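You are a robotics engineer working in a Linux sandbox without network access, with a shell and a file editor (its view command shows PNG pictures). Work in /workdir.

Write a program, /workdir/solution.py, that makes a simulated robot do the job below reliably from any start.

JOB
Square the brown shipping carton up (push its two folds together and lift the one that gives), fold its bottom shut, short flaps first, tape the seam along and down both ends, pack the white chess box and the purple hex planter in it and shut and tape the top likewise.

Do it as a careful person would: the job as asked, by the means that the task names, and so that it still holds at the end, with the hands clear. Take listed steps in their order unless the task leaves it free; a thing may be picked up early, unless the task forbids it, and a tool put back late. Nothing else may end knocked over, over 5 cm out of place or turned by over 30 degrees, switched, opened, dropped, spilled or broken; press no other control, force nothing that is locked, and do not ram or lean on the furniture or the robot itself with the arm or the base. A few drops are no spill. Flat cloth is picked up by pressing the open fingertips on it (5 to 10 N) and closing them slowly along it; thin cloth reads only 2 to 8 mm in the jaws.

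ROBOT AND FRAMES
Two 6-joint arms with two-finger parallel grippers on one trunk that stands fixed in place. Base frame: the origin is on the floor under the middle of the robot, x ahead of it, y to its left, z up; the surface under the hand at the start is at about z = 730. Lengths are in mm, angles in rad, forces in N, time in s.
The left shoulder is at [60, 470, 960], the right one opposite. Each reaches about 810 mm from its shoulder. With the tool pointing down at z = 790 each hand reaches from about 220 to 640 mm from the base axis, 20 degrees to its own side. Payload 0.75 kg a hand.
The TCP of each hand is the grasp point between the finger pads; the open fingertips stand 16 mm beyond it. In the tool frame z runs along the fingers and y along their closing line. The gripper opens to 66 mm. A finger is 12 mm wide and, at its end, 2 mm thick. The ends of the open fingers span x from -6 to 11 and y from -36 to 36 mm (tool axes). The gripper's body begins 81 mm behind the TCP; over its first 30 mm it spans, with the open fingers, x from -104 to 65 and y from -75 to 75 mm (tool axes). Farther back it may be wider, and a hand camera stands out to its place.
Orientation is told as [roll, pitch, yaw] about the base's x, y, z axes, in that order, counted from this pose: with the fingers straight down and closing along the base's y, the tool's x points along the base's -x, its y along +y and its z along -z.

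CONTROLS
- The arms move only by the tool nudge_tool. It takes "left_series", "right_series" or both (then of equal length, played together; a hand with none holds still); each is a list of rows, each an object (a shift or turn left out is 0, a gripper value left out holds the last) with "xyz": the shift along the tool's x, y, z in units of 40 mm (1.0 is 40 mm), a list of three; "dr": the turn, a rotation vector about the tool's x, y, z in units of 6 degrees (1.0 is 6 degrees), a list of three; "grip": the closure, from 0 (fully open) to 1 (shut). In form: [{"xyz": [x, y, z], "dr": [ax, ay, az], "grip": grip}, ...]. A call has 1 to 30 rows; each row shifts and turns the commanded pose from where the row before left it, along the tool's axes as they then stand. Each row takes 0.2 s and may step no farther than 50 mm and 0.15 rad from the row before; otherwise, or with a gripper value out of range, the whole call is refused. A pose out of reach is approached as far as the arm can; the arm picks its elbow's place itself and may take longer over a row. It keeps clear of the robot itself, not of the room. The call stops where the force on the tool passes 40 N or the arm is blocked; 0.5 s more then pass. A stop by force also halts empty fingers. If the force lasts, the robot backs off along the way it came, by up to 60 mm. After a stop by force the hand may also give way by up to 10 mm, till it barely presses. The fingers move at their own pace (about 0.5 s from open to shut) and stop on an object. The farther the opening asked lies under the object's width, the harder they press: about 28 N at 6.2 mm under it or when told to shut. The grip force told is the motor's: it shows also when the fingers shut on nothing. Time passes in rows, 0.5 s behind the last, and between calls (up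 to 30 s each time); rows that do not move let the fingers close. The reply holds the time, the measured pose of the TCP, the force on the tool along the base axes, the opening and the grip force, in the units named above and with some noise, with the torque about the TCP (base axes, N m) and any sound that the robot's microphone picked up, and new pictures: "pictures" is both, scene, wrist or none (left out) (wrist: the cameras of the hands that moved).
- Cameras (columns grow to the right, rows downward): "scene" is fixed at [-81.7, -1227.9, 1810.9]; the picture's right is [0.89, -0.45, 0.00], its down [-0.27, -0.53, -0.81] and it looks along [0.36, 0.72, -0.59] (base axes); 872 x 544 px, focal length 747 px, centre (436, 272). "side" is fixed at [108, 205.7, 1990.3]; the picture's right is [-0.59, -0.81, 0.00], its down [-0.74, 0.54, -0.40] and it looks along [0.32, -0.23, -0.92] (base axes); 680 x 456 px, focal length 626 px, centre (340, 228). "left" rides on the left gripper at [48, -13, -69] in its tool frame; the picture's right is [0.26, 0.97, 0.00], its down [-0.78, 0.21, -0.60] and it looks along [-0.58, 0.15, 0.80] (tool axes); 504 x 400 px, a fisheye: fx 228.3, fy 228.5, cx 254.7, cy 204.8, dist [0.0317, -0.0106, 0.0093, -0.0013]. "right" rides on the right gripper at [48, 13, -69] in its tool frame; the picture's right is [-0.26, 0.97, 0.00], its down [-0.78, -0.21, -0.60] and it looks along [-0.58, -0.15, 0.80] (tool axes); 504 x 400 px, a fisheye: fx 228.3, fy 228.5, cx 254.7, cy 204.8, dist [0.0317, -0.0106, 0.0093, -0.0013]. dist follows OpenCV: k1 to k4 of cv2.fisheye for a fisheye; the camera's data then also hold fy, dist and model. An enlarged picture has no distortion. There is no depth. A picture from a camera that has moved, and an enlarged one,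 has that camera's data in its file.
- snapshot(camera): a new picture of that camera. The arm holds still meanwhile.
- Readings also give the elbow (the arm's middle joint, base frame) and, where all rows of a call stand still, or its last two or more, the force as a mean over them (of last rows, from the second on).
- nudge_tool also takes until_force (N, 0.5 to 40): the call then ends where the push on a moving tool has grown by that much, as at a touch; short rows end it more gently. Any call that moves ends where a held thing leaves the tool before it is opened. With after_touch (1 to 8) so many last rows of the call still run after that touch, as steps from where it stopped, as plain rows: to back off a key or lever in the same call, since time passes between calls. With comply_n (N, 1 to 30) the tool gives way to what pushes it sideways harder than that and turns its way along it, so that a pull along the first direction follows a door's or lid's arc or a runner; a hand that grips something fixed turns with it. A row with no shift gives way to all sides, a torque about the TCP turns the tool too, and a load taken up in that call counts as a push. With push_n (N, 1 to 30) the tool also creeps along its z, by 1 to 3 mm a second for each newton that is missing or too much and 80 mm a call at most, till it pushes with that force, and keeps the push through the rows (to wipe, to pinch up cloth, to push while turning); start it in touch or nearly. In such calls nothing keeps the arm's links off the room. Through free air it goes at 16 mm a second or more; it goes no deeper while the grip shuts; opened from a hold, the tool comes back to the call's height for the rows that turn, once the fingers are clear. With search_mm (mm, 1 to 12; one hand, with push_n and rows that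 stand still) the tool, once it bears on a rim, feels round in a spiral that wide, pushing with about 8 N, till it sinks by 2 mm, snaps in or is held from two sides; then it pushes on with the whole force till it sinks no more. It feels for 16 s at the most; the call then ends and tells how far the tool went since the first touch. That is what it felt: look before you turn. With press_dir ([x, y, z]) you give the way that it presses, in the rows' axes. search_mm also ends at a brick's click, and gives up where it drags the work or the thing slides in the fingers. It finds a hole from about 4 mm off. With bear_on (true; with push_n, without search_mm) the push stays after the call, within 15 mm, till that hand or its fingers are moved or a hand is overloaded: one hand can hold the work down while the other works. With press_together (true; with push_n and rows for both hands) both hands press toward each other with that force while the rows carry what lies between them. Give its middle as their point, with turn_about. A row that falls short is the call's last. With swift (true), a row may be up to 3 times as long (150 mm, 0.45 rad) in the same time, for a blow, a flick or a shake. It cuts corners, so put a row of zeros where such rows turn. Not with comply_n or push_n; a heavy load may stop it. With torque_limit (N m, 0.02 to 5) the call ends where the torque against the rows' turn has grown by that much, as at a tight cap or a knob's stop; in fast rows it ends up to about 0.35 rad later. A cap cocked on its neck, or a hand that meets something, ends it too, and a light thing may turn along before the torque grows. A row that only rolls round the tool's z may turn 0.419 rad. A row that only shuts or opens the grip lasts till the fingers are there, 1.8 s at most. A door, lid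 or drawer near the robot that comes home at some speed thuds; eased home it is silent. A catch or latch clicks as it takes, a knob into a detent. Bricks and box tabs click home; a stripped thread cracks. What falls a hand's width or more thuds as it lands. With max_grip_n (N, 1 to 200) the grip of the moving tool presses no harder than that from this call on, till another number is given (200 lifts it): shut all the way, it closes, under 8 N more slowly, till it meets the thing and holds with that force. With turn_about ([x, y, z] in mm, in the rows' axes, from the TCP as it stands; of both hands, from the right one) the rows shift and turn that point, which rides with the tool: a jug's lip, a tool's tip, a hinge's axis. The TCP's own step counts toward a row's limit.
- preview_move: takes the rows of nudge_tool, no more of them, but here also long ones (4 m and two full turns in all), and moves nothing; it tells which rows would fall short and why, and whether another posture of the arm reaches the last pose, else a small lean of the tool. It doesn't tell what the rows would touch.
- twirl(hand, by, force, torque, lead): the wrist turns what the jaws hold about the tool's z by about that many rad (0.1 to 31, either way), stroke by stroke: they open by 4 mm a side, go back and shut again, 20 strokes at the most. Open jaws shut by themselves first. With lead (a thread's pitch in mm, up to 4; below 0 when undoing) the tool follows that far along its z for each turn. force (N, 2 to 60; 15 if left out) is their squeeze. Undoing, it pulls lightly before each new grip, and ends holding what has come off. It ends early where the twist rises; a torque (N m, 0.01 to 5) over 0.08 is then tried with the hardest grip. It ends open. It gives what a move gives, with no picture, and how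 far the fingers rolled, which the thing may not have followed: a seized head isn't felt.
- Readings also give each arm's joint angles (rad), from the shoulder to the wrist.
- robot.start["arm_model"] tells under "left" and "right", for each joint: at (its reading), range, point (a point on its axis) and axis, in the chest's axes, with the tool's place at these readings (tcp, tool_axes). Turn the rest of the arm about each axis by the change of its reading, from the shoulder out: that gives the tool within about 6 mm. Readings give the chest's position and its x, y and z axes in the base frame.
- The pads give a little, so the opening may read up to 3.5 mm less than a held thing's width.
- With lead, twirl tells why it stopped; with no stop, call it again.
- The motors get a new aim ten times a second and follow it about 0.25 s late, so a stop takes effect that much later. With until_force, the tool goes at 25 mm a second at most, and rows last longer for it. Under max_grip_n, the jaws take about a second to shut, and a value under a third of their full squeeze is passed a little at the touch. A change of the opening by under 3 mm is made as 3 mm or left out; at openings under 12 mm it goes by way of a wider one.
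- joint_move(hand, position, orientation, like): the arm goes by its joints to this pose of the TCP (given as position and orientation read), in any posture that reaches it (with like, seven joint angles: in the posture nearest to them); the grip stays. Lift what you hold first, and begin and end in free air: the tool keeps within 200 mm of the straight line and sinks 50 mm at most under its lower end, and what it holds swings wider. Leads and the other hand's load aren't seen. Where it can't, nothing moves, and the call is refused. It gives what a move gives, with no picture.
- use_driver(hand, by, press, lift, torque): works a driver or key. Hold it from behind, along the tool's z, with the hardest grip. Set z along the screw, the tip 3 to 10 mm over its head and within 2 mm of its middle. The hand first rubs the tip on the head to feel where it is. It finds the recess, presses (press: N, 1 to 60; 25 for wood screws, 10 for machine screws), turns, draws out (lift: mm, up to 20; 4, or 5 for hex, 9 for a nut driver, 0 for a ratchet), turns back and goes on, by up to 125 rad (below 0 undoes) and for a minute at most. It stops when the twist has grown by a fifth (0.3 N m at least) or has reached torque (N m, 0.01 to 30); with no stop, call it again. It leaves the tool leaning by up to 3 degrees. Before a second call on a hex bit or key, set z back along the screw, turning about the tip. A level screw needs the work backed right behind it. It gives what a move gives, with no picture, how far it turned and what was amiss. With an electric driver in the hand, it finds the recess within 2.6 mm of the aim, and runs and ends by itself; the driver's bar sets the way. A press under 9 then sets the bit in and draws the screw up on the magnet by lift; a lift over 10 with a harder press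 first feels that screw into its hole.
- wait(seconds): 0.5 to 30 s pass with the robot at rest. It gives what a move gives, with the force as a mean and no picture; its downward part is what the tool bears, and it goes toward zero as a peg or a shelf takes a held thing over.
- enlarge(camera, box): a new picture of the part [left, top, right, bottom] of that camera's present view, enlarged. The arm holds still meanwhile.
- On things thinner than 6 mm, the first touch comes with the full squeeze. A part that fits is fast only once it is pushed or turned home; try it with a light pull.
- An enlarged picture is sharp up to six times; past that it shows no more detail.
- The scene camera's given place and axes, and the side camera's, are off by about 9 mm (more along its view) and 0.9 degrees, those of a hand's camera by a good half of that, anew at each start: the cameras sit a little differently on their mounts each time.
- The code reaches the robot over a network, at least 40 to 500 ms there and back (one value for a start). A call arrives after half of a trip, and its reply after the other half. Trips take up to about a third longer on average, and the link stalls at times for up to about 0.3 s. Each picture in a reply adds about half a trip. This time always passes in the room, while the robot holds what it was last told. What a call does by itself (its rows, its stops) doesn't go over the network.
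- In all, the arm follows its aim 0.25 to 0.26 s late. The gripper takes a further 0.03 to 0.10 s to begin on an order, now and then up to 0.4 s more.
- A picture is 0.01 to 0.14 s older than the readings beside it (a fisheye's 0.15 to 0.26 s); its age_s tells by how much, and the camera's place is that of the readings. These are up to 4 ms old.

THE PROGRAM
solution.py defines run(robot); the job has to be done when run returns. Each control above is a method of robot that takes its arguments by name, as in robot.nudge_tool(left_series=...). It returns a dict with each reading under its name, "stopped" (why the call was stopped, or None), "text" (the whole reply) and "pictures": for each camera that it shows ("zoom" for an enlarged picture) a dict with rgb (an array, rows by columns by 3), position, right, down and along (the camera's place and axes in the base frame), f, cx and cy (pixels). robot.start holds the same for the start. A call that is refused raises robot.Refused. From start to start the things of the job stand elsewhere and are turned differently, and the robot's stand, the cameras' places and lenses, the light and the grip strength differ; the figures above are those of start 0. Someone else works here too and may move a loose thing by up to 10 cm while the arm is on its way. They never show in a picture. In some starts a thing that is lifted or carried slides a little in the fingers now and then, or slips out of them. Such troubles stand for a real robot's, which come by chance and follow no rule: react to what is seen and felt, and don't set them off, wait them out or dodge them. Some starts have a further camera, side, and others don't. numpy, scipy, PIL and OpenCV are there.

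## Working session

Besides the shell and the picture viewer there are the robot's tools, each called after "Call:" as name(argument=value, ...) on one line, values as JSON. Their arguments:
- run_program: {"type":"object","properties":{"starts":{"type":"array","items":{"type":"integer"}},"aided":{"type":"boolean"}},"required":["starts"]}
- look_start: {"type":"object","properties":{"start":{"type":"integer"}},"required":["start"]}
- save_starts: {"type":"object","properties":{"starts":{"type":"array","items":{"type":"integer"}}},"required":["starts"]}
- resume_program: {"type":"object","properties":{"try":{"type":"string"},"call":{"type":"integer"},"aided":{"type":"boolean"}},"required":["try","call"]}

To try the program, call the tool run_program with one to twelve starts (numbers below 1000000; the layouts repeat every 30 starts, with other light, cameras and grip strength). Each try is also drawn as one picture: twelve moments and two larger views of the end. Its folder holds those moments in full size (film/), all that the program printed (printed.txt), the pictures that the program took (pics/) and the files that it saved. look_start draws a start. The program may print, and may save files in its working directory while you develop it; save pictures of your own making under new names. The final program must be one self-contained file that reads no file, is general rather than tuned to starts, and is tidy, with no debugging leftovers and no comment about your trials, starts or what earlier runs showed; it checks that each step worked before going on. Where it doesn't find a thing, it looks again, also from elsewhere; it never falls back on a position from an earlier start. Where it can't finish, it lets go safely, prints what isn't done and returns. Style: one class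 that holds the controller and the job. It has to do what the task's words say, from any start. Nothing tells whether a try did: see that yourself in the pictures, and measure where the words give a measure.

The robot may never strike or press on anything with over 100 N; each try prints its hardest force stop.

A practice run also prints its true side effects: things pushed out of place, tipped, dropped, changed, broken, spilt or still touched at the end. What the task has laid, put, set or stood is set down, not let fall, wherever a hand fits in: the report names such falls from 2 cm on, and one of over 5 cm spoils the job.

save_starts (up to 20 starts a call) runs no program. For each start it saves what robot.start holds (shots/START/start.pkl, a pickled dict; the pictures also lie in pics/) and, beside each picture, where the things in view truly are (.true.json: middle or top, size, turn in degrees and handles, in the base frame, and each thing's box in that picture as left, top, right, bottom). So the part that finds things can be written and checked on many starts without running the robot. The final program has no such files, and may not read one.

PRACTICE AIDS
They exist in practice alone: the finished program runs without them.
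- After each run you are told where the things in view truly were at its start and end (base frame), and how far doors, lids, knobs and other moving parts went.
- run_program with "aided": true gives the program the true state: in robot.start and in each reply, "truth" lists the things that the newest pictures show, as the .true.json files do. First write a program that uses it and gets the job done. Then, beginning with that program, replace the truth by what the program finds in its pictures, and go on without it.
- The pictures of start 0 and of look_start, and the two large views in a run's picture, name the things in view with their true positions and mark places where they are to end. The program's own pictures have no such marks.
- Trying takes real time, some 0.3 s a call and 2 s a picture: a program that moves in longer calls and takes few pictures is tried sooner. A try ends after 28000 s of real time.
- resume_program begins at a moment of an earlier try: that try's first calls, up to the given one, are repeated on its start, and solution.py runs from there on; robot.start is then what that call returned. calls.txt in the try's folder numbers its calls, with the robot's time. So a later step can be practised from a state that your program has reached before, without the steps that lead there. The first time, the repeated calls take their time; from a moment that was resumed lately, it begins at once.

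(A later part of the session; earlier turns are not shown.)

Call:
run_program(starts=[20,31,33,35,37,38,39,41,44,45,47,53], aided=true)

```text
start 20: the program ran to its end; ended at 1147 s after 752 calls; force stops 0; side effects: none; picture: runs/098_start20/film.png
truly, at the start (base frame, mm): brown shipping carton middle [411.0, -107.0, 732.0], turned -83.0 degrees; white chess box middle [499.0, 151.0, 749.0], turned -10.0 degrees; brown shipping carton inside top [366.0, -112.0, 803.0], turned -83.0 degrees; purple hex planter middle [266.0, 120.0, 751.0], turned 178.0 degrees; brown shipping carton back bottom flap middle [342.0, -256.0, 741.0], turned to 0.0 degrees (shut 90.0, open 0.0); brown shipping carton back wall middle [428.0, -246.0, 741.0], turned to 178.0 degrees (shut 90.0, open 0.0); brown shipping carton right bottom flap middle [350.0, -291.0, 734.0], turned to -0.0 degrees (shut 90.0, open 0.0); brown shipping carton front bottom flap middle [325.0, -117.0, 732.0], turned to 0.0 degrees (shut 90.0, open 0.0); brown shipping carton right wall middle [432.0, -281.0, 734.0], turned to 2.0 degrees (shut 90.0, open 0.0); brown shipping carton left bottom flap middle [325.0, -82.0, 738.0], turned to 0.0 degrees (shut 90.0, open 0.0); brown shipping carton left wall middle [406.0, -72.0, 738.0], turned to 2.0 degrees (shut 90.0, open 0.0); brown shipping carton back top flap middle [514.0, -235.0, 741.0], turned to 0.0 degrees (shut 90.0, open 0.0); brown shipping carton right top flap middle [514.0, -270.0, 734.0], turned to -0.0 degrees (shut 90.0, open 0.0); brown shipping carton front top flap middle [496.0, -96.0, 732.0], turned to 0.0 degrees (shut 90.0, open 0.0); brown shipping carton left top flap middle [488.0, -62.0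, 738.0], turned to 0.0 degrees (shut 90.0, open 0.0)
truly, at the end (base frame, mm): brown shipping carton middle [402.0, -98.0, 782.0], turned -44.0 degrees; white chess box middle [360.0, -145.0, 753.0], turned 48.0 degrees; brown shipping carton inside top [352.0, -150.0, 738.0], turned -44.0 degrees; purple hex planter middle [378.0, -123.0, 793.0], turned -106.0 degrees; brown shipping carton right top flap middle [405.0, -203.0, 828.0], turned to 92.1 degrees (shut 90.0, open 0.0); brown shipping carton back top flap middle [332.0, -181.0, 833.0], turned to 90.0 degrees (shut 90.0, open 0.0); brown shipping carton right wall middle [432.0, -226.0, 782.0], turned to 87.2 degrees (shut 90.0, open 0.0); brown shipping carton back wall middle [308.0, -207.0, 782.0], turned to 92.8 degrees (shut 90.0, open 0.0); brown shipping carton front top flap middle [377.0, -124.0, 833.0], turned to 90.6 degrees (shut 90.0, open 0.0); brown shipping carton back bottom flap middle [332.0, -181.0, 732.0], turned to 90.0 degrees (shut 90.0, open 0.0); brown shipping carton left top flap middle [304.0, -102.0, 824.0], turned to 98.2 degrees (shut 90.0, open 0.0)
truly, parts that move: brown shipping carton back bottom flap turns from 90 (shut) to 0 (open) degrees: 0 at the start, -2.2 to 90.7 on the way, 90 at the end; brown shipping carton back wall turns from 90 (shut) to 0 (open) degrees: 178 at the start, 45 to 178 on the way, 92.8 at the end; brown shipping carton right bottom flap turns from 90 (shut) to 0 (open) degrees: -0 at the start, -0 to 172 on the way, 90.1 at the end; brown shipping carton front bottom flap turns from 90 (shut) to 0 (open) degrees: 0 at the start, -0.4 to 90.3 on the way, 90 at the end; brown shipping carton right wall turns from 90 (shut) to 0 (open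) degrees: 2 at the start, 2 to 135 on the way, 87.2 at the end; brown shipping carton left bottom flap turns from 90 (shut) to 0 (open) degrees: 0 at the start, 0 to 172 on the way, 90.5 at the end; brown shipping carton left wall turns from 90 (shut) to 0 (open) degrees: 2 at the start, 2 to 135 on the way, 87.2 at the end; brown shipping carton back top flap turns from 90 (shut) to 0 (open) degrees: 0 at the start, -2.5 to 90.2 on the way, 90 at the end
The carton is packed, shut and taped.

start 31: the program ran to its end; ended at 1446 s after 781 calls; force stops 0; side effects: none; picture: runs/098_start31/film.png
truly, at the start (base frame, mm): white chess box middle [389.0, 0.0, 749.0], turned -88.0 degrees; brown shipping carton inside top [419.0, -255.0, 803.0], turned -68.0 degrees; purple hex planter middle [534.0, 55.0, 751.0], turned 161.0 degrees; brown shipping carton back bottom flap middle [432.0, -401.0, 741.0], turned to 0.0 degrees (shut 90.0, open 0.0); brown shipping carton right bottom flap middle [449.0, -432.0, 734.0], turned to -0.0 degrees (shut 90.0, open 0.0); brown shipping carton back wall middle [512.0, -369.0, 741.0], turned to 178.0 degrees (shut 90.0, open 0.0); brown shipping carton front bottom flap middle [381.0, -271.0, 732.0], turned to 0.0 degrees (shut 90.0, open 0.0); brown shipping carton left bottom flap middle [371.0, -237.0, 738.0], turned to 0.0 degrees (shut 90.0, open 0.0); brown shipping carton left wall middle [448.0, -206.0, 738.0], turned to 2.0 degrees (shut 90.0, open 0.0); brown shipping carton back top flap middle [593.0, -337.0, 741.0], turned to 0.0 degrees (shut 90.0, open 0.0); brown shipping carton front top flap middle [541.0, -207.0, 732.0], turned to 0.0 degrees (shut 90.0, open 0.0); brown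 shipping carton left top flap middle [525.0, -176.0, 738.0], turned to 0.0 degrees (shut 90.0, open 0.0)
truly, at the end (base frame, mm): brown shipping carton middle [375.0, -110.0, 782.0], turned -41.0 degrees; white chess box middle [334.0, -162.0, 753.0], turned 49.0 degrees; brown shipping carton inside top [328.0, -164.0, 738.0], turned -41.0 degrees; purple hex planter middle [354.0, -141.0, 793.0], turned -100.0 degrees; brown shipping carton right top flap middle [384.0, -214.0, 826.0], turned to 95.7 degrees (shut 90.0, open 0.0); brown shipping carton back top flap middle [309.0, -196.0, 833.0], turned to 90.3 degrees (shut 90.0, open 0.0); brown shipping carton right wall middle [412.0, -236.0, 782.0], turned to 87.3 degrees (shut 90.0, open 0.0); brown shipping carton back wall middle [286.0, -223.0, 782.0], turned to 92.7 degrees (shut 90.0, open 0.0); brown shipping carton front top flap middle [352.0, -137.0, 833.0], turned to 90.8 degrees (shut 90.0, open 0.0); brown shipping carton back bottom flap middle [309.0, -196.0, 732.0], turned to 90.0 degrees (shut 90.0, open 0.0); brown shipping carton left top flap middle [277.0, -118.0, 820.0], turned to 105.0 degrees (shut 90.0, open 0.0)
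truly, parts that move: brown shipping carton back bottom flap turns from 90 (shut) to 0 (open) degrees: 0 at the start, -2.3 to 90.9 on the way, 90 at the end; brown shipping carton right bottom flap turns from 90 (shut) to 0 (open) degrees: -0 at the start, -0 to 172 on the way, 94.5 at the end; brown shipping carton back wall turns from 90 (shut) to 0 (open) degrees: 178 at the start, 45 to 178 on the way, 92.7 at the end; brown shipping carton front bottom flap turns from 90 (shut) to 0 (open) degrees: 0 at the start, 0 to 90.5 on the way, 90 at the end; brown shipping carton left bottom flap turns from 90 (shut) to 0 (open) degrees: 0 at the start, 0 to 172 on the way, 94.9 at the end; brown shipping carton left wall turns from 90 (shut) to 0 (open) degrees: 2 at the start, 2 to 135 on the way, 87.3 at the end; brown shipping carton back top flap turns from 90 (shut) to 0 (open) degrees: 0 at the start, -2.7 to 90.5 on the way, 90.3 at the end; brown shipping carton front top flap turns from 90 (shut) to 0 (open) degrees: 0 at the start, -4.7 to 90.9 on the way, 90.8 at the end
The carton is packed, shut and taped.

start 33: the program ran to its end; ended at 1398 s after 1095 calls; force stops 0; side effects: none; picture: runs/098_start33/film.png
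truly, at the start (base frame, mm): white chess box middle [612.0, 74.0, 749.0], turned -179.0 degrees; brown shipping carton inside top [521.0, -229.0, 803.0], turned -107.0 degrees; purple hex planter middle [599.0, 181.0, 751.0], turned 30.0 degrees; brown shipping carton back bottom flap middle [440.0, -351.0, 741.0], turned to 0.0 degrees (shut 90.0, open 0.0); brown shipping carton right bottom flap middle [434.0, -385.0, 734.0], turned to -0.0 degrees (shut 90.0, open 0.0); brown shipping carton front bottom flap middle [482.0, -217.0, 732.0], turned to 0.0 degrees (shut 90.0, open 0.0); brown shipping carton back wall middle [523.0, -376.0, 741.0], turned to 178.0 degrees (shut 90.0, open 0.0); brown shipping carton left bottom flap middle [496.0, -185.0, 738.0], turned to 0.0 degrees (shut 90.0, open 0.0); brown shipping carton right wall middle [512.0, -410.0, 734.0], turned to 2.0 degrees (shut 90.0, open 0.0); brown shipping carton left wall middle [574.0, -209.0, 738.0], turned to 2.0 degrees (shut 90.0, open 0.0); brown shipping carton back top flap middle [605.0, -402.0, 741.0], turned to 0.0 degrees (shut 90.0, open 0.0); brown shipping carton right top flap middle [591.0, -434.0, 734.0], turned to -0.0 degrees (shut 90.0, open 0.0); brown shipping carton front top flap middle [647.0, -268.0, 732.0], turned to 0.0 degrees (shut 90.0, open 0.0); brown shipping carton left top flap middle [653.0, -233.0, 738.0], turned to 0.0 degrees (shut 90.0, open 0.0)
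truly, at the end (base frame, mm): brown shipping carton middle [407.0, -86.0, 782.0], turned -44.0 degrees; white chess box middle [364.0, -133.0, 753.0], turned -134.0 degrees; brown shipping carton inside top [357.0, -138.0, 738.0], turned -44.0 degrees; purple hex planter middle [377.0, -116.0, 793.0], turned 136.0 degrees; brown shipping carton back top flap middle [331.0, -173.0, 854.0], turned to 53.2 degrees (shut 90.0, open 0.0); brown shipping carton right top flap middle [409.0, -191.0, 829.0], turned to 90.4 degrees (shut 90.0, open 0.0); brown shipping carton right wall middle [435.0, -215.0, 782.0], turned to 87.2 degrees (shut 90.0, open 0.0); brown shipping carton back wall middle [311.0, -194.0, 782.0], turned to 92.8 degrees (shut 90.0, open 0.0); brown shipping carton front top flap middle [395.0, -99.0, 864.0], turned to 29.7 degrees (shut 90.0, open 0.0); brown shipping carton back bottom flap middle [336.0, -168.0, 732.0], turned to 90.0 degrees (shut 90.0, open 0.0); brown shipping carton left top flap middle [309.0, -89.0, 828.0], turned to 92.3 degrees (shut 90.0, open 0.0)
truly, parts that move: brown shipping carton back bottom flap turns from 90 (shut) to 0 (open) degrees: 0 at the start, -2.8 to 90.6 on the way, 90 at the end; brown shipping carton right bottom flap turns from 90 (shut) to 0 (open) degrees: -0 at the start, -0 to 172 on the way, 89.7 at the end; brown shipping carton front bottom flap turns from 90 (shut) to 0 (open) degrees: 0 at the start, -0.4 to 90.3 on the way, 90 at the end; brown shipping carton back wall turns from 90 (shut) to 0 (open) degrees: 178 at the start, 45 to 178 on the way, 92.8 at the end; brown shipping carton left bottom flap turns from 90 (shut) to 0 (open) degrees: 0 at the start, 0 to 172 on the way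, 89.7 at the end; brown shipping carton right wall turns from 90 (shut) to 0 (open) degrees: 2 at the start, 2 to 135 on the way, 87.2 at the end; brown shipping carton left wall turns from 90 (shut) to 0 (open) degrees: 2 at the start, 2 to 135 on the way, 87.2 at the end; brown shipping carton back top flap turns from 90 (shut) to 0 (open) degrees: 0 at the start, -2.9 to 90.4 on the way, 53.2 at the end
Not done: shutting and taping its top (the carton isn't as expected).

start 35: the program ran to its end; ended at 1140 s after 764 calls; force stops 0; side effects: none; picture: runs/098_start35/film.png
truly, at the start (base frame, mm): brown shipping carton middle [527.0, -275.0, 732.0], turned -94.0 degrees; white chess box middle [465.0, -33.0, 749.0], turned 163.0 degrees; brown shipping carton inside top [482.0, -272.0, 803.0], turned -94.0 degrees; purple hex planter middle [560.0, 63.0, 751.0], turned 94.0 degrees; brown shipping carton front bottom flap middle [440.0, -269.0, 732.0], turned to 0.0 degrees (shut 90.0, open 0.0); brown shipping carton left bottom flap middle [447.0, -234.0, 738.0], turned to 0.0 degrees (shut 90.0, open 0.0); brown shipping carton back bottom flap middle [431.0, -409.0, 741.0], turned to 0.0 degrees (shut 90.0, open 0.0); brown shipping carton left wall middle [529.0, -240.0, 738.0], turned to 2.0 degrees (shut 90.0, open 0.0); brown shipping carton back wall middle [517.0, -414.0, 741.0], turned to 178.0 degrees (shut 90.0, open 0.0); brown shipping carton front top flap middle [613.0, -281.0, 732.0], turned to 0.0 degrees (shut 90.0, open 0.0); brown shipping carton left top flap middle [611.0, -245.0, 738.0], turned to 0.0 degrees (shut 90.0, open 0.0); brown shipping carton back top flap middle [603.0, -420.0, 741.0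], turned to 0.0 degrees (shut 90.0, open 0.0)
truly, at the end (base frame, mm): brown shipping carton middle [387.0, -92.0, 782.0], turned -42.0 degrees; white chess box middle [346.0, -142.0, 753.0], turned 47.0 degrees; brown shipping carton inside top [339.0, -146.0, 738.0], turned -42.0 degrees; purple hex planter middle [363.0, -123.0, 793.0], turned -165.0 degrees; brown shipping carton right top flap middle [393.0, -196.0, 828.0], turned to 92.1 degrees (shut 90.0, open 0.0); brown shipping carton back top flap middle [319.0, -176.0, 833.0], turned to 90.2 degrees (shut 90.0, open 0.0); brown shipping carton right wall middle [420.0, -219.0, 782.0], turned to 87.7 degrees (shut 90.0, open 0.0); brown shipping carton back wall middle [295.0, -203.0, 782.0], turned to 92.3 degrees (shut 90.0, open 0.0); brown shipping carton front top flap middle [363.0, -119.0, 833.0], turned to 90.6 degrees (shut 90.0, open 0.0); brown shipping carton back bottom flap middle [319.0, -176.0, 732.0], turned to 90.0 degrees (shut 90.0, open 0.0); brown shipping carton left top flap middle [288.0, -99.0, 825.0], turned to 95.9 degrees (shut 90.0, open 0.0)
truly, parts that move: brown shipping carton front bottom flap turns from 90 (shut) to 0 (open) degrees: 0 at the start, 0 to 90.2 on the way, 90 at the end; brown shipping carton left bottom flap turns from 90 (shut) to 0 (open) degrees: 0 at the start, 0 to 172 on the way, 89.7 at the end; brown shipping carton back bottom flap turns from 90 (shut) to 0 (open) degrees: 0 at the start, -1.7 to 90.6 on the way, 90 at the end; brown shipping carton left wall turns from 90 (shut) to 0 (open) degrees: 2 at the start, 2 to 135 on the way, 87.7 at the end; brown shipping carton back wall turns from 90 (shut) to 0 (open) degrees: 178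 at the start, 45 to 178 on the way, 92.3 at the end; brown shipping carton front top flap turns from 90 (shut) to 0 (open) degrees: 0 at the start, -3.3 to 90.7 on the way, 90.6 at the end; brown shipping carton left top flap turns from 90 (shut) to 0 (open) degrees: 0 at the start, 0 to 172 on the way, 95.9 at the end; brown shipping carton back top flap turns from 90 (shut) to 0 (open) degrees: 0 at the start, -2.4 to 90.4 on the way, 90.2 at the end
The carton is packed, shut and taped.

start 37: the program ran to its end; ended at 1302 s after 796 calls; force stops 0; side effects: none; picture: runs/098_start37/film.png
truly, at the start (base frame, mm): brown shipping carton middle [487.0, -220.0, 732.0], turned -91.0 degrees; white chess box middle [558.0, 61.0, 749.0], turned 53.0 degrees; brown shipping carton inside top [443.0, -219.0, 803.0], turned -91.0 degrees; purple hex planter middle [562.0, 281.0, 751.0], turned 47.0 degrees; brown shipping carton back bottom flap middle [399.0, -358.0, 741.0], turned to 0.0 degrees (shut 90.0, open 0.0); brown shipping carton front bottom flap middle [401.0, -218.0, 732.0], turned to 0.0 degrees (shut 90.0, open 0.0); brown shipping carton left bottom flap middle [406.0, -183.0, 738.0], turned to 0.0 degrees (shut 90.0, open 0.0); brown shipping carton back wall middle [485.0, -360.0, 741.0], turned to 178.0 degrees (shut 90.0, open 0.0); brown shipping carton left wall middle [488.0, -185.0, 738.0], turned to 2.0 degrees (shut 90.0, open 0.0); brown shipping carton back top flap middle [571.0, -361.0, 741.0], turned to 0.0 degrees (shut 90.0, open 0.0); brown shipping carton front top flap middle [574.0, -221.0, 732.0], turned to 0.0 degrees (shut 90.0, open 0.0); brown shipping carton left top flap middle [570.0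, -186.0, 738.0], turned to 0.0 degrees (shut 90.0, open 0.0)
truly, at the end (base frame, mm): brown shipping carton middle [394.0, -89.0, 782.0], turned -41.0 degrees; white chess box middle [356.0, -140.0, 752.0], turned 49.0 degrees; brown shipping carton inside top [347.0, -143.0, 738.0], turned -41.0 degrees; purple hex planter middle [376.0, -116.0, 793.0], turned 138.0 degrees; brown shipping carton right top flap middle [402.0, -193.0, 828.0], turned to 91.8 degrees (shut 90.0, open 0.0); brown shipping carton back top flap middle [328.0, -174.0, 833.0], turned to 90.1 degrees (shut 90.0, open 0.0); brown shipping carton back wall middle [304.0, -201.0, 782.0], turned to 92.7 degrees (shut 90.0, open 0.0); brown shipping carton right wall middle [430.0, -215.0, 782.0], turned to 87.3 degrees (shut 90.0, open 0.0); brown shipping carton front top flap middle [371.0, -116.0, 833.0], turned to 90.5 degrees (shut 90.0, open 0.0); brown shipping carton back bottom flap middle [328.0, -174.0, 732.0], turned to 90.0 degrees (shut 90.0, open 0.0); brown shipping carton left top flap middle [296.0, -97.0, 825.0], turned to 97.0 degrees (shut 90.0, open 0.0)
truly, parts that move: brown shipping carton back bottom flap turns from 90 (shut) to 0 (open) degrees: 0 at the start, -1.4 to 90.7 on the way, 90 at the end; brown shipping carton front bottom flap turns from 90 (shut) to 0 (open) degrees: 0 at the start, 0 to 90.3 on the way, 90 at the end; brown shipping carton left bottom flap turns from 90 (shut) to 0 (open) degrees: 0 at the start, 0 to 172 on the way, 89.7 at the end; brown shipping carton back wall turns from 90 (shut) to 0 (open) degrees: 178 at the start, 45 to 178 on the way, 92.7 at the end; brown shipping carton left wall turns from 90 (shut) to 0 (open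) degrees: 2 at the start, 2 to 135 on the way, 87.3 at the end; brown shipping carton back top flap turns from 90 (shut) to 0 (open) degrees: 0 at the start, -2.2 to 90.3 on the way, 90.1 at the end; brown shipping carton front top flap turns from 90 (shut) to 0 (open) degrees: 0 at the start, -3.7 to 90.7 on the way, 90.5 at the end; brown shipping carton left top flap turns from 90 (shut) to 0 (open) degrees: 0 at the start, 0 to 172 on the way, 97 at the end
The carton is packed, shut and taped.

start 38: the program ran to its end; ended at 1578 s after 983 calls; force stops 0; side effects: none; picture: runs/098_start38/film.png
truly, at the start (base frame, mm): brown shipping carton middle [437.0, -293.0, 732.0], turned -95.0 degrees; white chess box middle [447.0, 60.0, 749.0], turned 110.0 degrees; brown shipping carton inside top [392.0, -289.0, 803.0], turned -95.0 degrees; purple hex planter middle [542.0, -79.0, 751.0], turned 146.0 degrees; brown shipping carton back wall middle [425.0, -432.0, 741.0], turned to 178.0 degrees (shut 90.0, open 0.0); brown shipping carton back bottom flap middle [339.0, -425.0, 741.0], turned to 0.0 degrees (shut 90.0, open 0.0); brown shipping carton front bottom flap middle [351.0, -285.0, 732.0], turned to 0.0 degrees (shut 90.0, open 0.0); brown shipping carton left wall middle [440.0, -258.0, 738.0], turned to 2.0 degrees (shut 90.0, open 0.0); brown shipping carton left bottom flap middle [357.0, -251.0, 738.0], turned to 0.0 degrees (shut 90.0, open 0.0); brown shipping carton back top flap middle [511.0, -439.0, 741.0], turned to 0.0 degrees (shut 90.0, open 0.0); brown shipping carton front top flap middle [523.0, -300.0, 732.0], turned to 0.0 degrees (shut 90.0, open 0.0); brown shipping carton left top flap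 middle [522.0, -264.0, 738.0], turned to 0.0 degrees (shut 90.0, open 0.0); blue tape gun middle [649.0, -613.0, 759.0], turned -7.0 degrees
truly, at the end (base frame, mm): brown shipping carton middle [400.0, -87.0, 782.0], turned -43.0 degrees; white chess box middle [355.0, -136.0, 753.0], turned -132.0 degrees; brown shipping carton inside top [350.0, -139.0, 738.0], turned -43.0 degrees; purple hex planter middle [382.0, -109.0, 793.0], turned -102.0 degrees; brown shipping carton right top flap middle [403.0, -191.0, 828.0], turned to 92.2 degrees (shut 90.0, open 0.0); brown shipping carton back top flap middle [330.0, -170.0, 833.0], turned to 90.2 degrees (shut 90.0, open 0.0); brown shipping carton right wall middle [430.0, -215.0, 782.0], turned to 87.4 degrees (shut 90.0, open 0.0); brown shipping carton back wall middle [306.0, -195.0, 782.0], turned to 92.6 degrees (shut 90.0, open 0.0); brown shipping carton front top flap middle [375.0, -113.0, 833.0], turned to 90.6 degrees (shut 90.0, open 0.0); brown shipping carton back bottom flap middle [330.0, -170.0, 732.0], turned to 90.0 degrees (shut 90.0, open 0.0); brown shipping carton left top flap middle [302.0, -91.0, 824.0], turned to 98.4 degrees (shut 90.0, open 0.0)
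truly, parts that move: brown shipping carton back wall turns from 90 (shut) to 0 (open) degrees: 178 at the start, 45 to 178 on the way, 92.6 at the end; brown shipping carton back bottom flap turns from 90 (shut) to 0 (open) degrees: 0 at the start, -1.7 to 90.6 on the way, 90 at the end; brown shipping carton front bottom flap turns from 90 (shut) to 0 (open) degrees: 0 at the start, -0.4 to 90.3 on the way, 90 at the end; brown shipping carton left wall turns from 90 (shut) to 0 (open) degrees: 2 at the start, 2 to 135 on the way, 87.4 at the end; brown shipping carton left bottom flap turns from 90 (shut) to 0 (open) degrees: 0 at the start, -0.2 to 172 on the way, 90.9 at the end; brown shipping carton back top flap turns from 90 (shut) to 0 (open) degrees: 0 at the start, -2.4 to 90.4 on the way, 90.2 at the end; brown shipping carton front top flap turns from 90 (shut) to 0 (open) degrees: 0 at the start, -2.6 to 90.7 on the way, 90.6 at the end; brown shipping carton left top flap turns from 90 (shut) to 0 (open) degrees: 0 at the start, -0.2 to 172 on the way, 98.4 at the end
The carton is packed, shut and taped.

start 39: the program ran to its end; ended at 1158 s after 748 calls; force stops 0; side effects: none; picture: runs/098_start39/film.png
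truly, at the start (base frame, mm): brown shipping carton middle [504.0, -171.0, 732.0], turned -81.0 degrees; white chess box middle [553.0, 51.0, 749.0], turned 75.0 degrees; brown shipping carton inside top [460.0, -178.0, 803.0], turned -81.0 degrees; purple hex planter middle [483.0, 166.0, 751.0], turned -90.0 degrees; brown shipping carton back bottom flap middle [441.0, -322.0, 741.0], turned to 0.0 degrees (shut 90.0, open 0.0); brown shipping carton back wall middle [526.0, -309.0, 741.0], turned to 178.0 degrees (shut 90.0, open 0.0); brown shipping carton front bottom flap middle [418.0, -184.0, 732.0], turned to 0.0 degrees (shut 90.0, open 0.0); brown shipping carton left bottom flap middle [417.0, -149.0, 738.0], turned to 0.0 degrees (shut 90.0, open 0.0); brown shipping carton left wall middle [498.0, -136.0, 738.0], turned to 2.0 degrees (shut 90.0, open 0.0); brown shipping carton back top flap middle [611.0, -295.0, 741.0], turned to 0.0 degrees (shut 90.0, open 0.0); brown shipping carton front top flap middle [589.0, -157.0, 732.0], turned to 0.0 degrees (shut 90.0, open 0.0); brown shipping carton left top flap middle [579.0, -123.0, 738.0], turned to 0.0 degrees (shut 90.0, open 0.0)
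truly, at the end (base frame, mm): brown shipping carton middle [392.0, -96.0, 782.0], turned -43.0 degrees; white chess box middle [355.0, -148.0, 753.0], turned -134.0 degrees; brown shipping carton inside top [343.0, -149.0, 738.0], turned -43.0 degrees; purple hex planter middle [371.0, -128.0, 793.0], turned 76.0 degrees; brown shipping carton right top flap middle [397.0, -200.0, 828.0], turned to 92.0 degrees (shut 90.0, open 0.0); brown shipping carton back top flap middle [323.0, -180.0, 833.0], turned to 89.9 degrees (shut 90.0, open 0.0); brown shipping carton back wall middle [299.0, -206.0, 782.0], turned to 92.5 degrees (shut 90.0, open 0.0); brown shipping carton right wall middle [424.0, -223.0, 782.0], turned to 87.5 degrees (shut 90.0, open 0.0); brown shipping carton front top flap middle [368.0, -123.0, 833.0], turned to 90.5 degrees (shut 90.0, open 0.0); brown shipping carton back bottom flap middle [323.0, -180.0, 732.0], turned to 90.0 degrees (shut 90.0, open 0.0); brown shipping carton left top flap middle [294.0, -102.0, 825.0], turned to 96.7 degrees (shut 90.0, open 0.0)
truly, parts that move: brown shipping carton back bottom flap turns from 90 (shut) to 0 (open) degrees: 0 at the start, -3.3 to 90.4 on the way, 90 at the end; brown shipping carton back wall turns from 90 (shut) to 0 (open) degrees: 178 at the start, 45 to 178 on the way, 92.5 at the end; brown shipping carton front bottom flap turns from 90 (shut) to 0 (open) degrees: 0 at the start, -0.1 to 90.1 on the way, 90 at the end; brown shipping carton left bottom flap turns from 90 (shut) to 0 (open) degrees: 0 at the start, 0 to 172 on the way, 89.8 at the end; brown shipping carton left wall turns from 90 (shut) to 0 (open) degrees: 2 at the start, 2 to 135 on the way, 87.5 at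 the end; brown shipping carton back top flap turns from 90 (shut) to 0 (open) degrees: 0 at the start, -2.9 to 90.4 on the way, 89.9 at the end; brown shipping carton front top flap turns from 90 (shut) to 0 (open) degrees: 0 at the start, -5.5 to 90.7 on the way, 90.5 at the end; brown shipping carton left top flap turns from 90 (shut) to 0 (open) degrees: 0 at the start, 0 to 172 on the way, 96.7 at the end
The carton is packed, shut and taped.

start 41: the program ran to its end; ended at 1393 s after 877 calls; force stops 0; side effects: none; picture: runs/098_start41/film.png
truly, at the start (base frame, mm): brown shipping carton middle [410.0, -267.0, 732.0], turned -69.0 degrees; white chess box middle [517.0, -56.0, 749.0], turned -80.0 degrees; brown shipping carton inside top [369.0, -283.0, 803.0], turned -69.0 degrees; purple hex planter middle [445.0, 80.0, 751.0], turned 142.0 degrees; brown shipping carton back bottom flap middle [379.0, -428.0, 741.0], turned to 0.0 degrees (shut 90.0, open 0.0); brown shipping carton back wall middle [460.0, -398.0, 741.0], turned to 178.0 degrees (shut 90.0, open 0.0); brown shipping carton front bottom flap middle [329.0, -298.0, 732.0], turned to 0.0 degrees (shut 90.0, open 0.0); brown shipping carton left bottom flap middle [321.0, -263.0, 738.0], turned to 0.0 degrees (shut 90.0, open 0.0); brown shipping carton right bottom flap middle [395.0, -460.0, 734.0], turned to -0.0 degrees (shut 90.0, open 0.0); brown shipping carton left wall middle [398.0, -234.0, 738.0], turned to 2.0 degrees (shut 90.0, open 0.0); brown shipping carton right wall middle [472.0, -431.0, 734.0], turned to 2.0 degrees (shut 90.0, open 0.0); brown shipping carton back top flap middle [540.0, -368.0, 741.0], turned to 0.0 degrees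 (shut 90.0, open 0.0); brown shipping carton front top flap middle [491.0, -237.0, 732.0], turned to 0.0 degrees (shut 90.0, open 0.0); brown shipping carton left top flap middle [475.0, -205.0, 738.0], turned to 0.0 degrees (shut 90.0, open 0.0); brown shipping carton right top flap middle [549.0, -402.0, 734.0], turned to -0.0 degrees (shut 90.0, open 0.0); blue tape gun middle [571.0, -665.0, 759.0], turned -22.0 degrees
truly, at the end (base frame, mm): brown shipping carton middle [400.0, -100.0, 782.0], turned -44.0 degrees; white chess box middle [353.0, -149.0, 753.0], turned 46.0 degrees; brown shipping carton inside top [350.0, -152.0, 738.0], turned -44.0 degrees; purple hex planter middle [373.0, -127.0, 793.0], turned -45.0 degrees; brown shipping carton right top flap middle [403.0, -205.0, 827.0], turned to 94.2 degrees (shut 90.0, open 0.0); brown shipping carton back top flap middle [330.0, -182.0, 833.0], turned to 90.2 degrees (shut 90.0, open 0.0); brown shipping carton right wall middle [430.0, -228.0, 782.0], turned to 87.2 degrees (shut 90.0, open 0.0); brown shipping carton back wall middle [305.0, -208.0, 782.0], turned to 92.8 degrees (shut 90.0, open 0.0); brown shipping carton front top flap middle [375.0, -126.0, 833.0], turned to 90.7 degrees (shut 90.0, open 0.0); brown shipping carton back bottom flap middle [330.0, -182.0, 732.0], turned to 90.0 degrees (shut 90.0, open 0.0); brown shipping carton left top flap middle [302.0, -103.0, 820.0], turned to 104.3 degrees (shut 90.0, open 0.0); blue tape gun middle [575.0, -665.0, 759.0], turned -16.0 degrees
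truly, parts that move: brown shipping carton back bottom flap turns from 90 (shut) to 0 (open) degrees: 0 at the start, -1.7 to 90.7 on the way, 90 at the end; brown shipping carton back wall turns from 90 (shut) to 0 (open) degrees: 178 at the start, 45 to 178 on the way, 92.8 at the end; brown shipping carton front bottom flap turns from 90 (shut) to 0 (open) degrees: 0 at the start, -0.2 to 90.2 on the way, 90 at the end; brown shipping carton left bottom flap turns from 90 (shut) to 0 (open) degrees: 0 at the start, 0 to 172 on the way, 96.9 at the end; brown shipping carton right bottom flap turns from 90 (shut) to 0 (open) degrees: -0 at the start, -0 to 172 on the way, 93.4 at the end; brown shipping carton left wall turns from 90 (shut) to 0 (open) degrees: 2 at the start, 2 to 135 on the way, 87.2 at the end; brown shipping carton right wall turns from 90 (shut) to 0 (open) degrees: 2 at the start, 2 to 135 on the way, 87.2 at the end; brown shipping carton back top flap turns from 90 (shut) to 0 (open) degrees: 0 at the start, -2.1 to 90.4 on the way, 90.2 at the end
The carton is packed, shut and taped.

start 44: the program ran to its end; ended at 923 s after 682 calls; force stops 0; side effects: none; picture: runs/098_start44/film.png
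truly, at the start (base frame, mm): white chess box middle [531.0, -28.0, 749.0], turned -66.0 degrees; brown shipping carton inside top [556.0, -283.0, 803.0], turned -90.0 degrees; purple hex planter middle [538.0, 100.0, 751.0], turned -91.0 degrees; brown shipping carton left bottom flap middle [518.0, -248.0, 738.0], turned to 0.0 degrees (shut 90.0, open 0.0); brown shipping carton front bottom flap middle [514.0, -283.0, 732.0], turned to 0.0 degrees (shut 90.0, open 0.0); brown shipping carton back bottom flap middle [516.0, -423.0, 741.0], turned to 0.0 degrees (shut 90.0, open 0.0); brown shipping carton right bottom flap middle [520.0, -458.0, 734.0], turned to -0.0 degrees (shut 90.0, open 0.0); brown shipping carton left wall middle [600.0, -248.0, 738.0], turned to 2.0 degrees (shut 90.0, open 0.0); brown shipping carton back wall middle [602.0, -423.0, 741.0], turned to 178.0 degrees (shut 90.0, open 0.0); brown shipping carton right wall middle [602.0, -458.0, 734.0], turned to 2.0 degrees (shut 90.0, open 0.0); brown shipping carton left top flap middle [683.0, -247.0, 738.0], turned to 0.0 degrees (shut 90.0, open 0.0); brown shipping carton front top flap middle [687.0, -282.0, 732.0], turned to 0.0 degrees (shut 90.0, open 0.0); brown shipping carton back top flap middle [688.0, -422.0, 741.0], turned to 0.0 degrees (shut 90.0, open 0.0); brown shipping carton right top flap middle [685.0, -457.0, 734.0], turned to -0.0 degrees (shut 90.0, open 0.0)
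truly, at the end (base frame, mm): brown shipping carton middle [442.0, -41.0, 782.0], turned -129.0 degrees; white chess box middle [225.0, 135.0, 749.0], turned -89.0 degrees; brown shipping carton inside top [386.0, 5.0, 738.0], turned -129.0 degrees; purple hex planter middle [514.0, 197.0, 751.0], turned -86.0 degrees; brown shipping carton right top flap middle [317.0, -81.0, 865.0], turned to -0.0 degrees (shut 90.0, open 0.0); brown shipping carton left top flap middle [452.0, 85.0, 865.0], turned to 0.0 degrees (shut 90.0, open 0.0)
truly, parts that move: brown shipping carton left bottom flap turns from 90 (shut) to 0 (open) degrees: 0 at the start, 0 to 172 on the way, 91.5 at the end; brown shipping carton front bottom flap turns from 90 (shut) to 0 (open) degrees: 0 at the start, -0.8 to 90.5 on the way, 90.1 at the end; brown shipping carton back bottom flap turns from 90 (shut) to 0 (open) degrees: 0 at the start, -1.6 to 90.7 on the way, 90.5 at the end; brown shipping carton right bottom flap turns from 90 (shut) to 0 (open) degrees: -0 at the start, -0 to 172 on the way, 94.5 at the end; brown shipping carton left wall turns from 90 (shut) to 0 (open) degrees: 2 at the start, 2 to 135 on the way, 87.6 at the end; brown shipping carton back wall turns from 90 (shut) to 0 (open) degrees: 178 at the start, 45 to 178 on the way, 92.4 at the end; brown shipping carton right wall turns from 90 (shut) to 0 (open) degrees: 2 at the start, 2 to 135 on the way, 87.6 at the end; brown shipping carton left top flap turns from 90 (shut) to 0 (open) degrees: 0 at the start, 0 to 0 on the way, 0 at the end
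Not done: packing it, turning it to the gun, shutting and taping its top (the right hand has no posture for the next move).

start 45: the program ran to its end; ended at 1313 s after 735 calls; force stops 0; side effects: none; picture: runs/098_start45/film.png
truly, at the start (base frame, mm): brown shipping carton middle [448.0, -76.0, 732.0], turned -94.0 degrees; white chess box middle [287.0, 148.0, 749.0], turned 63.0 degrees; brown shipping carton inside top [403.0, -73.0, 803.0], turned -94.0 degrees; purple hex planter middle [470.0, 86.0, 751.0], turned 25.0 degrees; brown shipping carton back bottom flap middle [353.0, -210.0, 741.0], turned to 0.0 degrees (shut 90.0, open 0.0); brown shipping carton front bottom flap middle [362.0, -70.0, 732.0], turned to 0.0 degrees (shut 90.0, open 0.0); brown shipping carton left bottom flap middle [368.0, -36.0, 738.0], turned to 0.0 degrees (shut 90.0, open 0.0); brown shipping carton right bottom flap middle [354.0, -245.0, 734.0], turned to -0.0 degrees (shut 90.0, open 0.0); brown shipping carton back wall middle [439.0, -216.0, 741.0], turned to 178.0 degrees (shut 90.0, open 0.0); brown shipping carton left wall middle [450.0, -41.0, 738.0], turned to 2.0 degrees (shut 90.0, open 0.0); brown shipping carton right wall middle [436.0, -251.0, 734.0], turned to 2.0 degrees (shut 90.0, open 0.0); brown shipping carton back top flap middle [525.0, -221.0, 741.0], turned to 0.0 degrees (shut 90.0, open 0.0); brown shipping carton left top flap middle [532.0, -46.0, 738.0], turned to 0.0 degrees (shut 90.0, open 0.0); brown shipping carton front top flap middle [534.0, -82.0, 732.0], turned to 0.0 degrees (shut 90.0, open 0.0); brown shipping carton right top flap middle [519.0, -256.0, 734.0], turned to -0.0 degrees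 (shut 90.0, open 0.0)
truly, at the end (base frame, mm): brown shipping carton middle [413.0, -98.0, 782.0], turned -44.0 degrees; white chess box middle [366.0, -148.0, 753.0], turned -135.0 degrees; purple hex planter middle [384.0, -125.0, 793.0], turned 136.0 degrees; brown shipping carton right top flap middle [416.0, -202.0, 827.0], turned to 93.0 degrees (shut 90.0, open 0.0); brown shipping carton back top flap middle [342.0, -180.0, 833.0], turned to 90.1 degrees (shut 90.0, open 0.0); brown shipping carton back wall middle [318.0, -205.0, 782.0], turned to 92.7 degrees (shut 90.0, open 0.0); brown shipping carton right wall middle [442.0, -226.0, 782.0], turned to 87.3 degrees (shut 90.0, open 0.0); brown shipping carton front top flap middle [388.0, -123.0, 833.0], turned to 90.5 degrees (shut 90.0, open 0.0); brown shipping carton back bottom flap middle [342.0, -180.0, 732.0], turned to 90.0 degrees (shut 90.0, open 0.0); brown shipping carton left top flap middle [315.0, -101.0, 824.0], turned to 97.6 degrees (shut 90.0, open 0.0); blue tape gun middle [653.0, -472.0, 759.0], turned -13.0 degrees
truly, parts that move: brown shipping carton back bottom flap turns from 90 (shut) to 0 (open) degrees: 0 at the start, -1 to 90.7 on the way, 90 at the end; brown shipping carton front bottom flap turns from 90 (shut) to 0 (open) degrees: 0 at the start, 0 to 90.4 on the way, 90 at the end; brown shipping carton left bottom flap turns from 90 (shut) to 0 (open) degrees: 0 at the start, 0 to 172 on the way, 92 at the end; brown shipping carton right bottom flap turns from 90 (shut) to 0 (open) degrees: -0 at the start, -0 to 172 on the way, 90.1 at the end; brown shipping carton back wall turns from 90 (shut) to 0 (open) degrees: 178 at the start, 45 to 178 on the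 way, 92.7 at the end; brown shipping carton left wall turns from 90 (shut) to 0 (open) degrees: 2 at the start, 2 to 135 on the way, 87.3 at the end; brown shipping carton right wall turns from 90 (shut) to 0 (open) degrees: 2 at the start, 2 to 135 on the way, 87.3 at the end; brown shipping carton back top flap turns from 90 (shut) to 0 (open) degrees: 0 at the start, -2.7 to 90.4 on the way, 90.1 at the end
The carton is packed, shut and taped.

start 47: the program ran to its end; ended at 1145 s after 767 calls; force stops 1, the hardest at 40 N; side effects: none; picture: runs/098_start47/film.png
truly, at the start (base frame, mm): white chess box middle [508.0, 19.0, 749.0], turned -64.0 degrees; brown shipping carton inside top [409.0, -140.0, 803.0], turned -136.0 degrees; purple hex planter middle [421.0, 165.0, 751.0], turned 65.0 degrees; brown shipping carton back top flap middle [400.0, -332.0, 741.0], turned to 0.0 degrees (shut 90.0, open 0.0); brown shipping carton right top flap middle [373.0, -353.0, 734.0], turned to -0.0 degrees (shut 90.0, open 0.0); brown shipping carton back wall middle [340.0, -270.0, 741.0], turned to 178.0 degrees (shut 90.0, open 0.0); brown shipping carton front top flap middle [500.0, -234.0, 732.0], turned to 0.0 degrees (shut 90.0, open 0.0); brown shipping carton right wall middle [315.0, -295.0, 734.0], turned to 2.0 degrees (shut 90.0, open 0.0); brown shipping carton left top flap middle [523.0, -206.0, 738.0], turned to 0.0 degrees (shut 90.0, open 0.0); brown shipping carton left wall middle [465.0, -147.0, 738.0], turned to 2.0 degrees (shut 90.0, open 0.0); brown shipping carton left bottom flap middle [407.0, -89.0, 738.0], turned to 0.0 degrees (shut 90.0, open 0.0); brown shipping carton back bottom flap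 middle [280.0, -208.0, 741.0], turned to 0.0 degrees (shut 90.0, open 0.0); brown shipping carton right bottom flap middle [257.0, -236.0, 734.0], turned to -0.0 degrees (shut 90.0, open 0.0); brown shipping carton front bottom flap middle [379.0, -110.0, 732.0], turned to 0.0 degrees (shut 90.0, open 0.0); blue tape gun middle [652.0, -583.0, 759.0], turned 7.0 degrees; carton leaflet middle [824.0, -250.0, 863.0], turned -90.0 degrees
truly, at the end (base frame, mm): brown shipping carton middle [401.0, -91.0, 782.0], turned -45.0 degrees; white chess box middle [362.0, -140.0, 753.0], turned 46.0 degrees; brown shipping carton inside top [351.0, -142.0, 738.0], turned -45.0 degrees; purple hex planter middle [373.0, -120.0, 793.0], turned -162.0 degrees; brown shipping carton right top flap middle [402.0, -195.0, 827.0], turned to 93.6 degrees (shut 90.0, open 0.0); brown shipping carton back top flap middle [330.0, -172.0, 833.0], turned to 90.1 degrees (shut 90.0, open 0.0); brown shipping carton right wall middle [429.0, -219.0, 782.0], turned to 87.3 degrees (shut 90.0, open 0.0); brown shipping carton back wall middle [305.0, -197.0, 782.0], turned to 92.7 degrees (shut 90.0, open 0.0); brown shipping carton front top flap middle [376.0, -116.0, 833.0], turned to 90.6 degrees (shut 90.0, open 0.0); brown shipping carton back bottom flap middle [330.0, -172.0, 732.0], turned to 90.0 degrees (shut 90.0, open 0.0); brown shipping carton left top flap middle [303.0, -93.0, 823.0], turned to 100.1 degrees (shut 90.0, open 0.0)
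truly, parts that move: brown shipping carton back top flap turns from 90 (shut) to 0 (open) degrees: 0 at the start, -2.9 to 90.4 on the way, 90.1 at the end; brown shipping carton right top flap turns from 90 (shut) to 0 (open) degrees: -0 at the start, -0 to 172 on the way, 93.6 at the end; brown shipping carton back wall turns from 90 (shut) to 0 (open) degrees: 178 at the start, 45 to 178 on the way, 92.7 at the end; brown shipping carton front top flap turns from 90 (shut) to 0 (open) degrees: 0 at the start, -5 to 90.8 on the way, 90.6 at the end; brown shipping carton right wall turns from 90 (shut) to 0 (open) degrees: 2 at the start, 2 to 135 on the way, 87.3 at the end; brown shipping carton left top flap turns from 90 (shut) to 0 (open) degrees: 0 at the start, 0 to 172 on the way, 100.1 at the end; brown shipping carton left wall turns from 90 (shut) to 0 (open) degrees: 2 at the start, 2 to 135 on the way, 87.3 at the end; brown shipping carton left bottom flap turns from 90 (shut) to 0 (open) degrees: 0 at the start, 0 to 172 on the way, 92.2 at the end
The carton is packed, shut and taped.

start 53: the program ran to its end; ended at 1422 s after 949 calls; force stops 0; side effects: none; picture: runs/098_start53/film.png
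truly, at the start (base frame, mm): brown shipping carton middle [509.0, -275.0, 732.0], turned -91.0 degrees; white chess box middle [441.0, 4.0, 749.0], turned -73.0 degrees; brown shipping carton inside top [464.0, -274.0, 803.0], turned -91.0 degrees; purple hex planter middle [384.0, 174.0, 751.0], turned -52.0 degrees; brown shipping carton back bottom flap middle [421.0, -413.0, 741.0], turned to 0.0 degrees (shut 90.0, open 0.0); brown shipping carton back wall middle [507.0, -414.0, 741.0], turned to 178.0 degrees (shut 90.0, open 0.0); brown shipping carton front bottom flap middle [422.0, -274.0, 732.0], turned to 0.0 degrees (shut 90.0, open 0.0); brown shipping carton left bottom flap middle [427.0, -238.0, 738.0], turned to 0.0 degrees (shut 90.0, open 0.0); brown shipping carton back top flap middle [594.0, -415.0, 741.0], turned to 0.0 degrees (shut 90.0, open 0.0); brown shipping carton left wall middle [509.0, -239.0, 738.0], turned to 2.0 degrees (shut 90.0, open 0.0); brown shipping carton front top flap middle [595.0, -276.0, 732.0], turned to 0.0 degrees (shut 90.0, open 0.0); brown shipping carton left top flap middle [592.0, -240.0, 738.0], turned to 0.0 degrees (shut 90.0, open 0.0); carton leaflet middle [730.0, -258.0, 863.0], turned -90.0 degrees; blue tape gun middle [662.0, -572.0, 759.0], turned -8.0 degrees
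truly, at the end (base frame, mm): brown shipping carton middle [399.0, -94.0, 782.0], turned -47.0 degrees; white chess box middle [355.0, -138.0, 753.0], turned 42.0 degrees; brown shipping carton inside top [347.0, -143.0, 738.0], turned -47.0 degrees; purple hex planter middle [373.0, -122.0, 793.0], turned 71.0 degrees; brown shipping carton right top flap middle [396.0, -198.0, 828.0], turned to 92.6 degrees (shut 90.0, open 0.0); brown shipping carton back top flap middle [324.0, -172.0, 833.0], turned to 90.2 degrees (shut 90.0, open 0.0); brown shipping carton right wall middle [421.0, -224.0, 782.0], turned to 87.7 degrees (shut 90.0, open 0.0); brown shipping carton back wall middle [298.0, -196.0, 782.0], turned to 92.3 degrees (shut 90.0, open 0.0); brown shipping carton front top flap middle [373.0, -119.0, 833.0], turned to 90.6 degrees (shut 90.0, open 0.0); brown shipping carton back bottom flap middle [324.0, -172.0, 732.0], turned to 90.0 degrees (shut 90.0, open 0.0); brown shipping carton left top flap middle [301.0, -92.0, 825.0], turned to 97.3 degrees (shut 90.0, open 0.0)
truly, parts that move: brown shipping carton back bottom flap turns from 90 (shut) to 0 (open) degrees: 0 at the start, -2.1 to 90.6 on the way, 90 at the end; brown shipping carton back wall turns from 90 (shut) to 0 (open) degrees: 178 at the start, 45 to 178 on the way, 92.3 at the end; brown shipping carton front bottom flap turns from 90 (shut) to 0 (open) degrees: 0 at the start, -0.2 to 90.3 on the way, 90 at the end; brown shipping carton left bottom flap turns from 90 (shut) to 0 (open) degrees: 0 at the start, 0 to 172 on the way, 89.7 at the end; brown shipping carton back top flap turns from 90 (shut) to 0 (open) degrees: 0 at the start, -2.7 to 90.4 on the way, 90.2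 at the end; brown shipping carton left wall turns from 90 (shut) to 0 (open) degrees: 2 at the start, 2 to 135 on the way, 87.7 at the end; brown shipping carton front top flap turns from 90 (shut) to 0 (open) degrees: 0 at the start, -3.1 to 90.8 on the way, 90.6 at the end; brown shipping carton left top flap turns from 90 (shut) to 0 (open) degrees: 0 at the start, 0 to 168.1 on the way, 97.3 at the end
The carton is packed, shut and taped.
```

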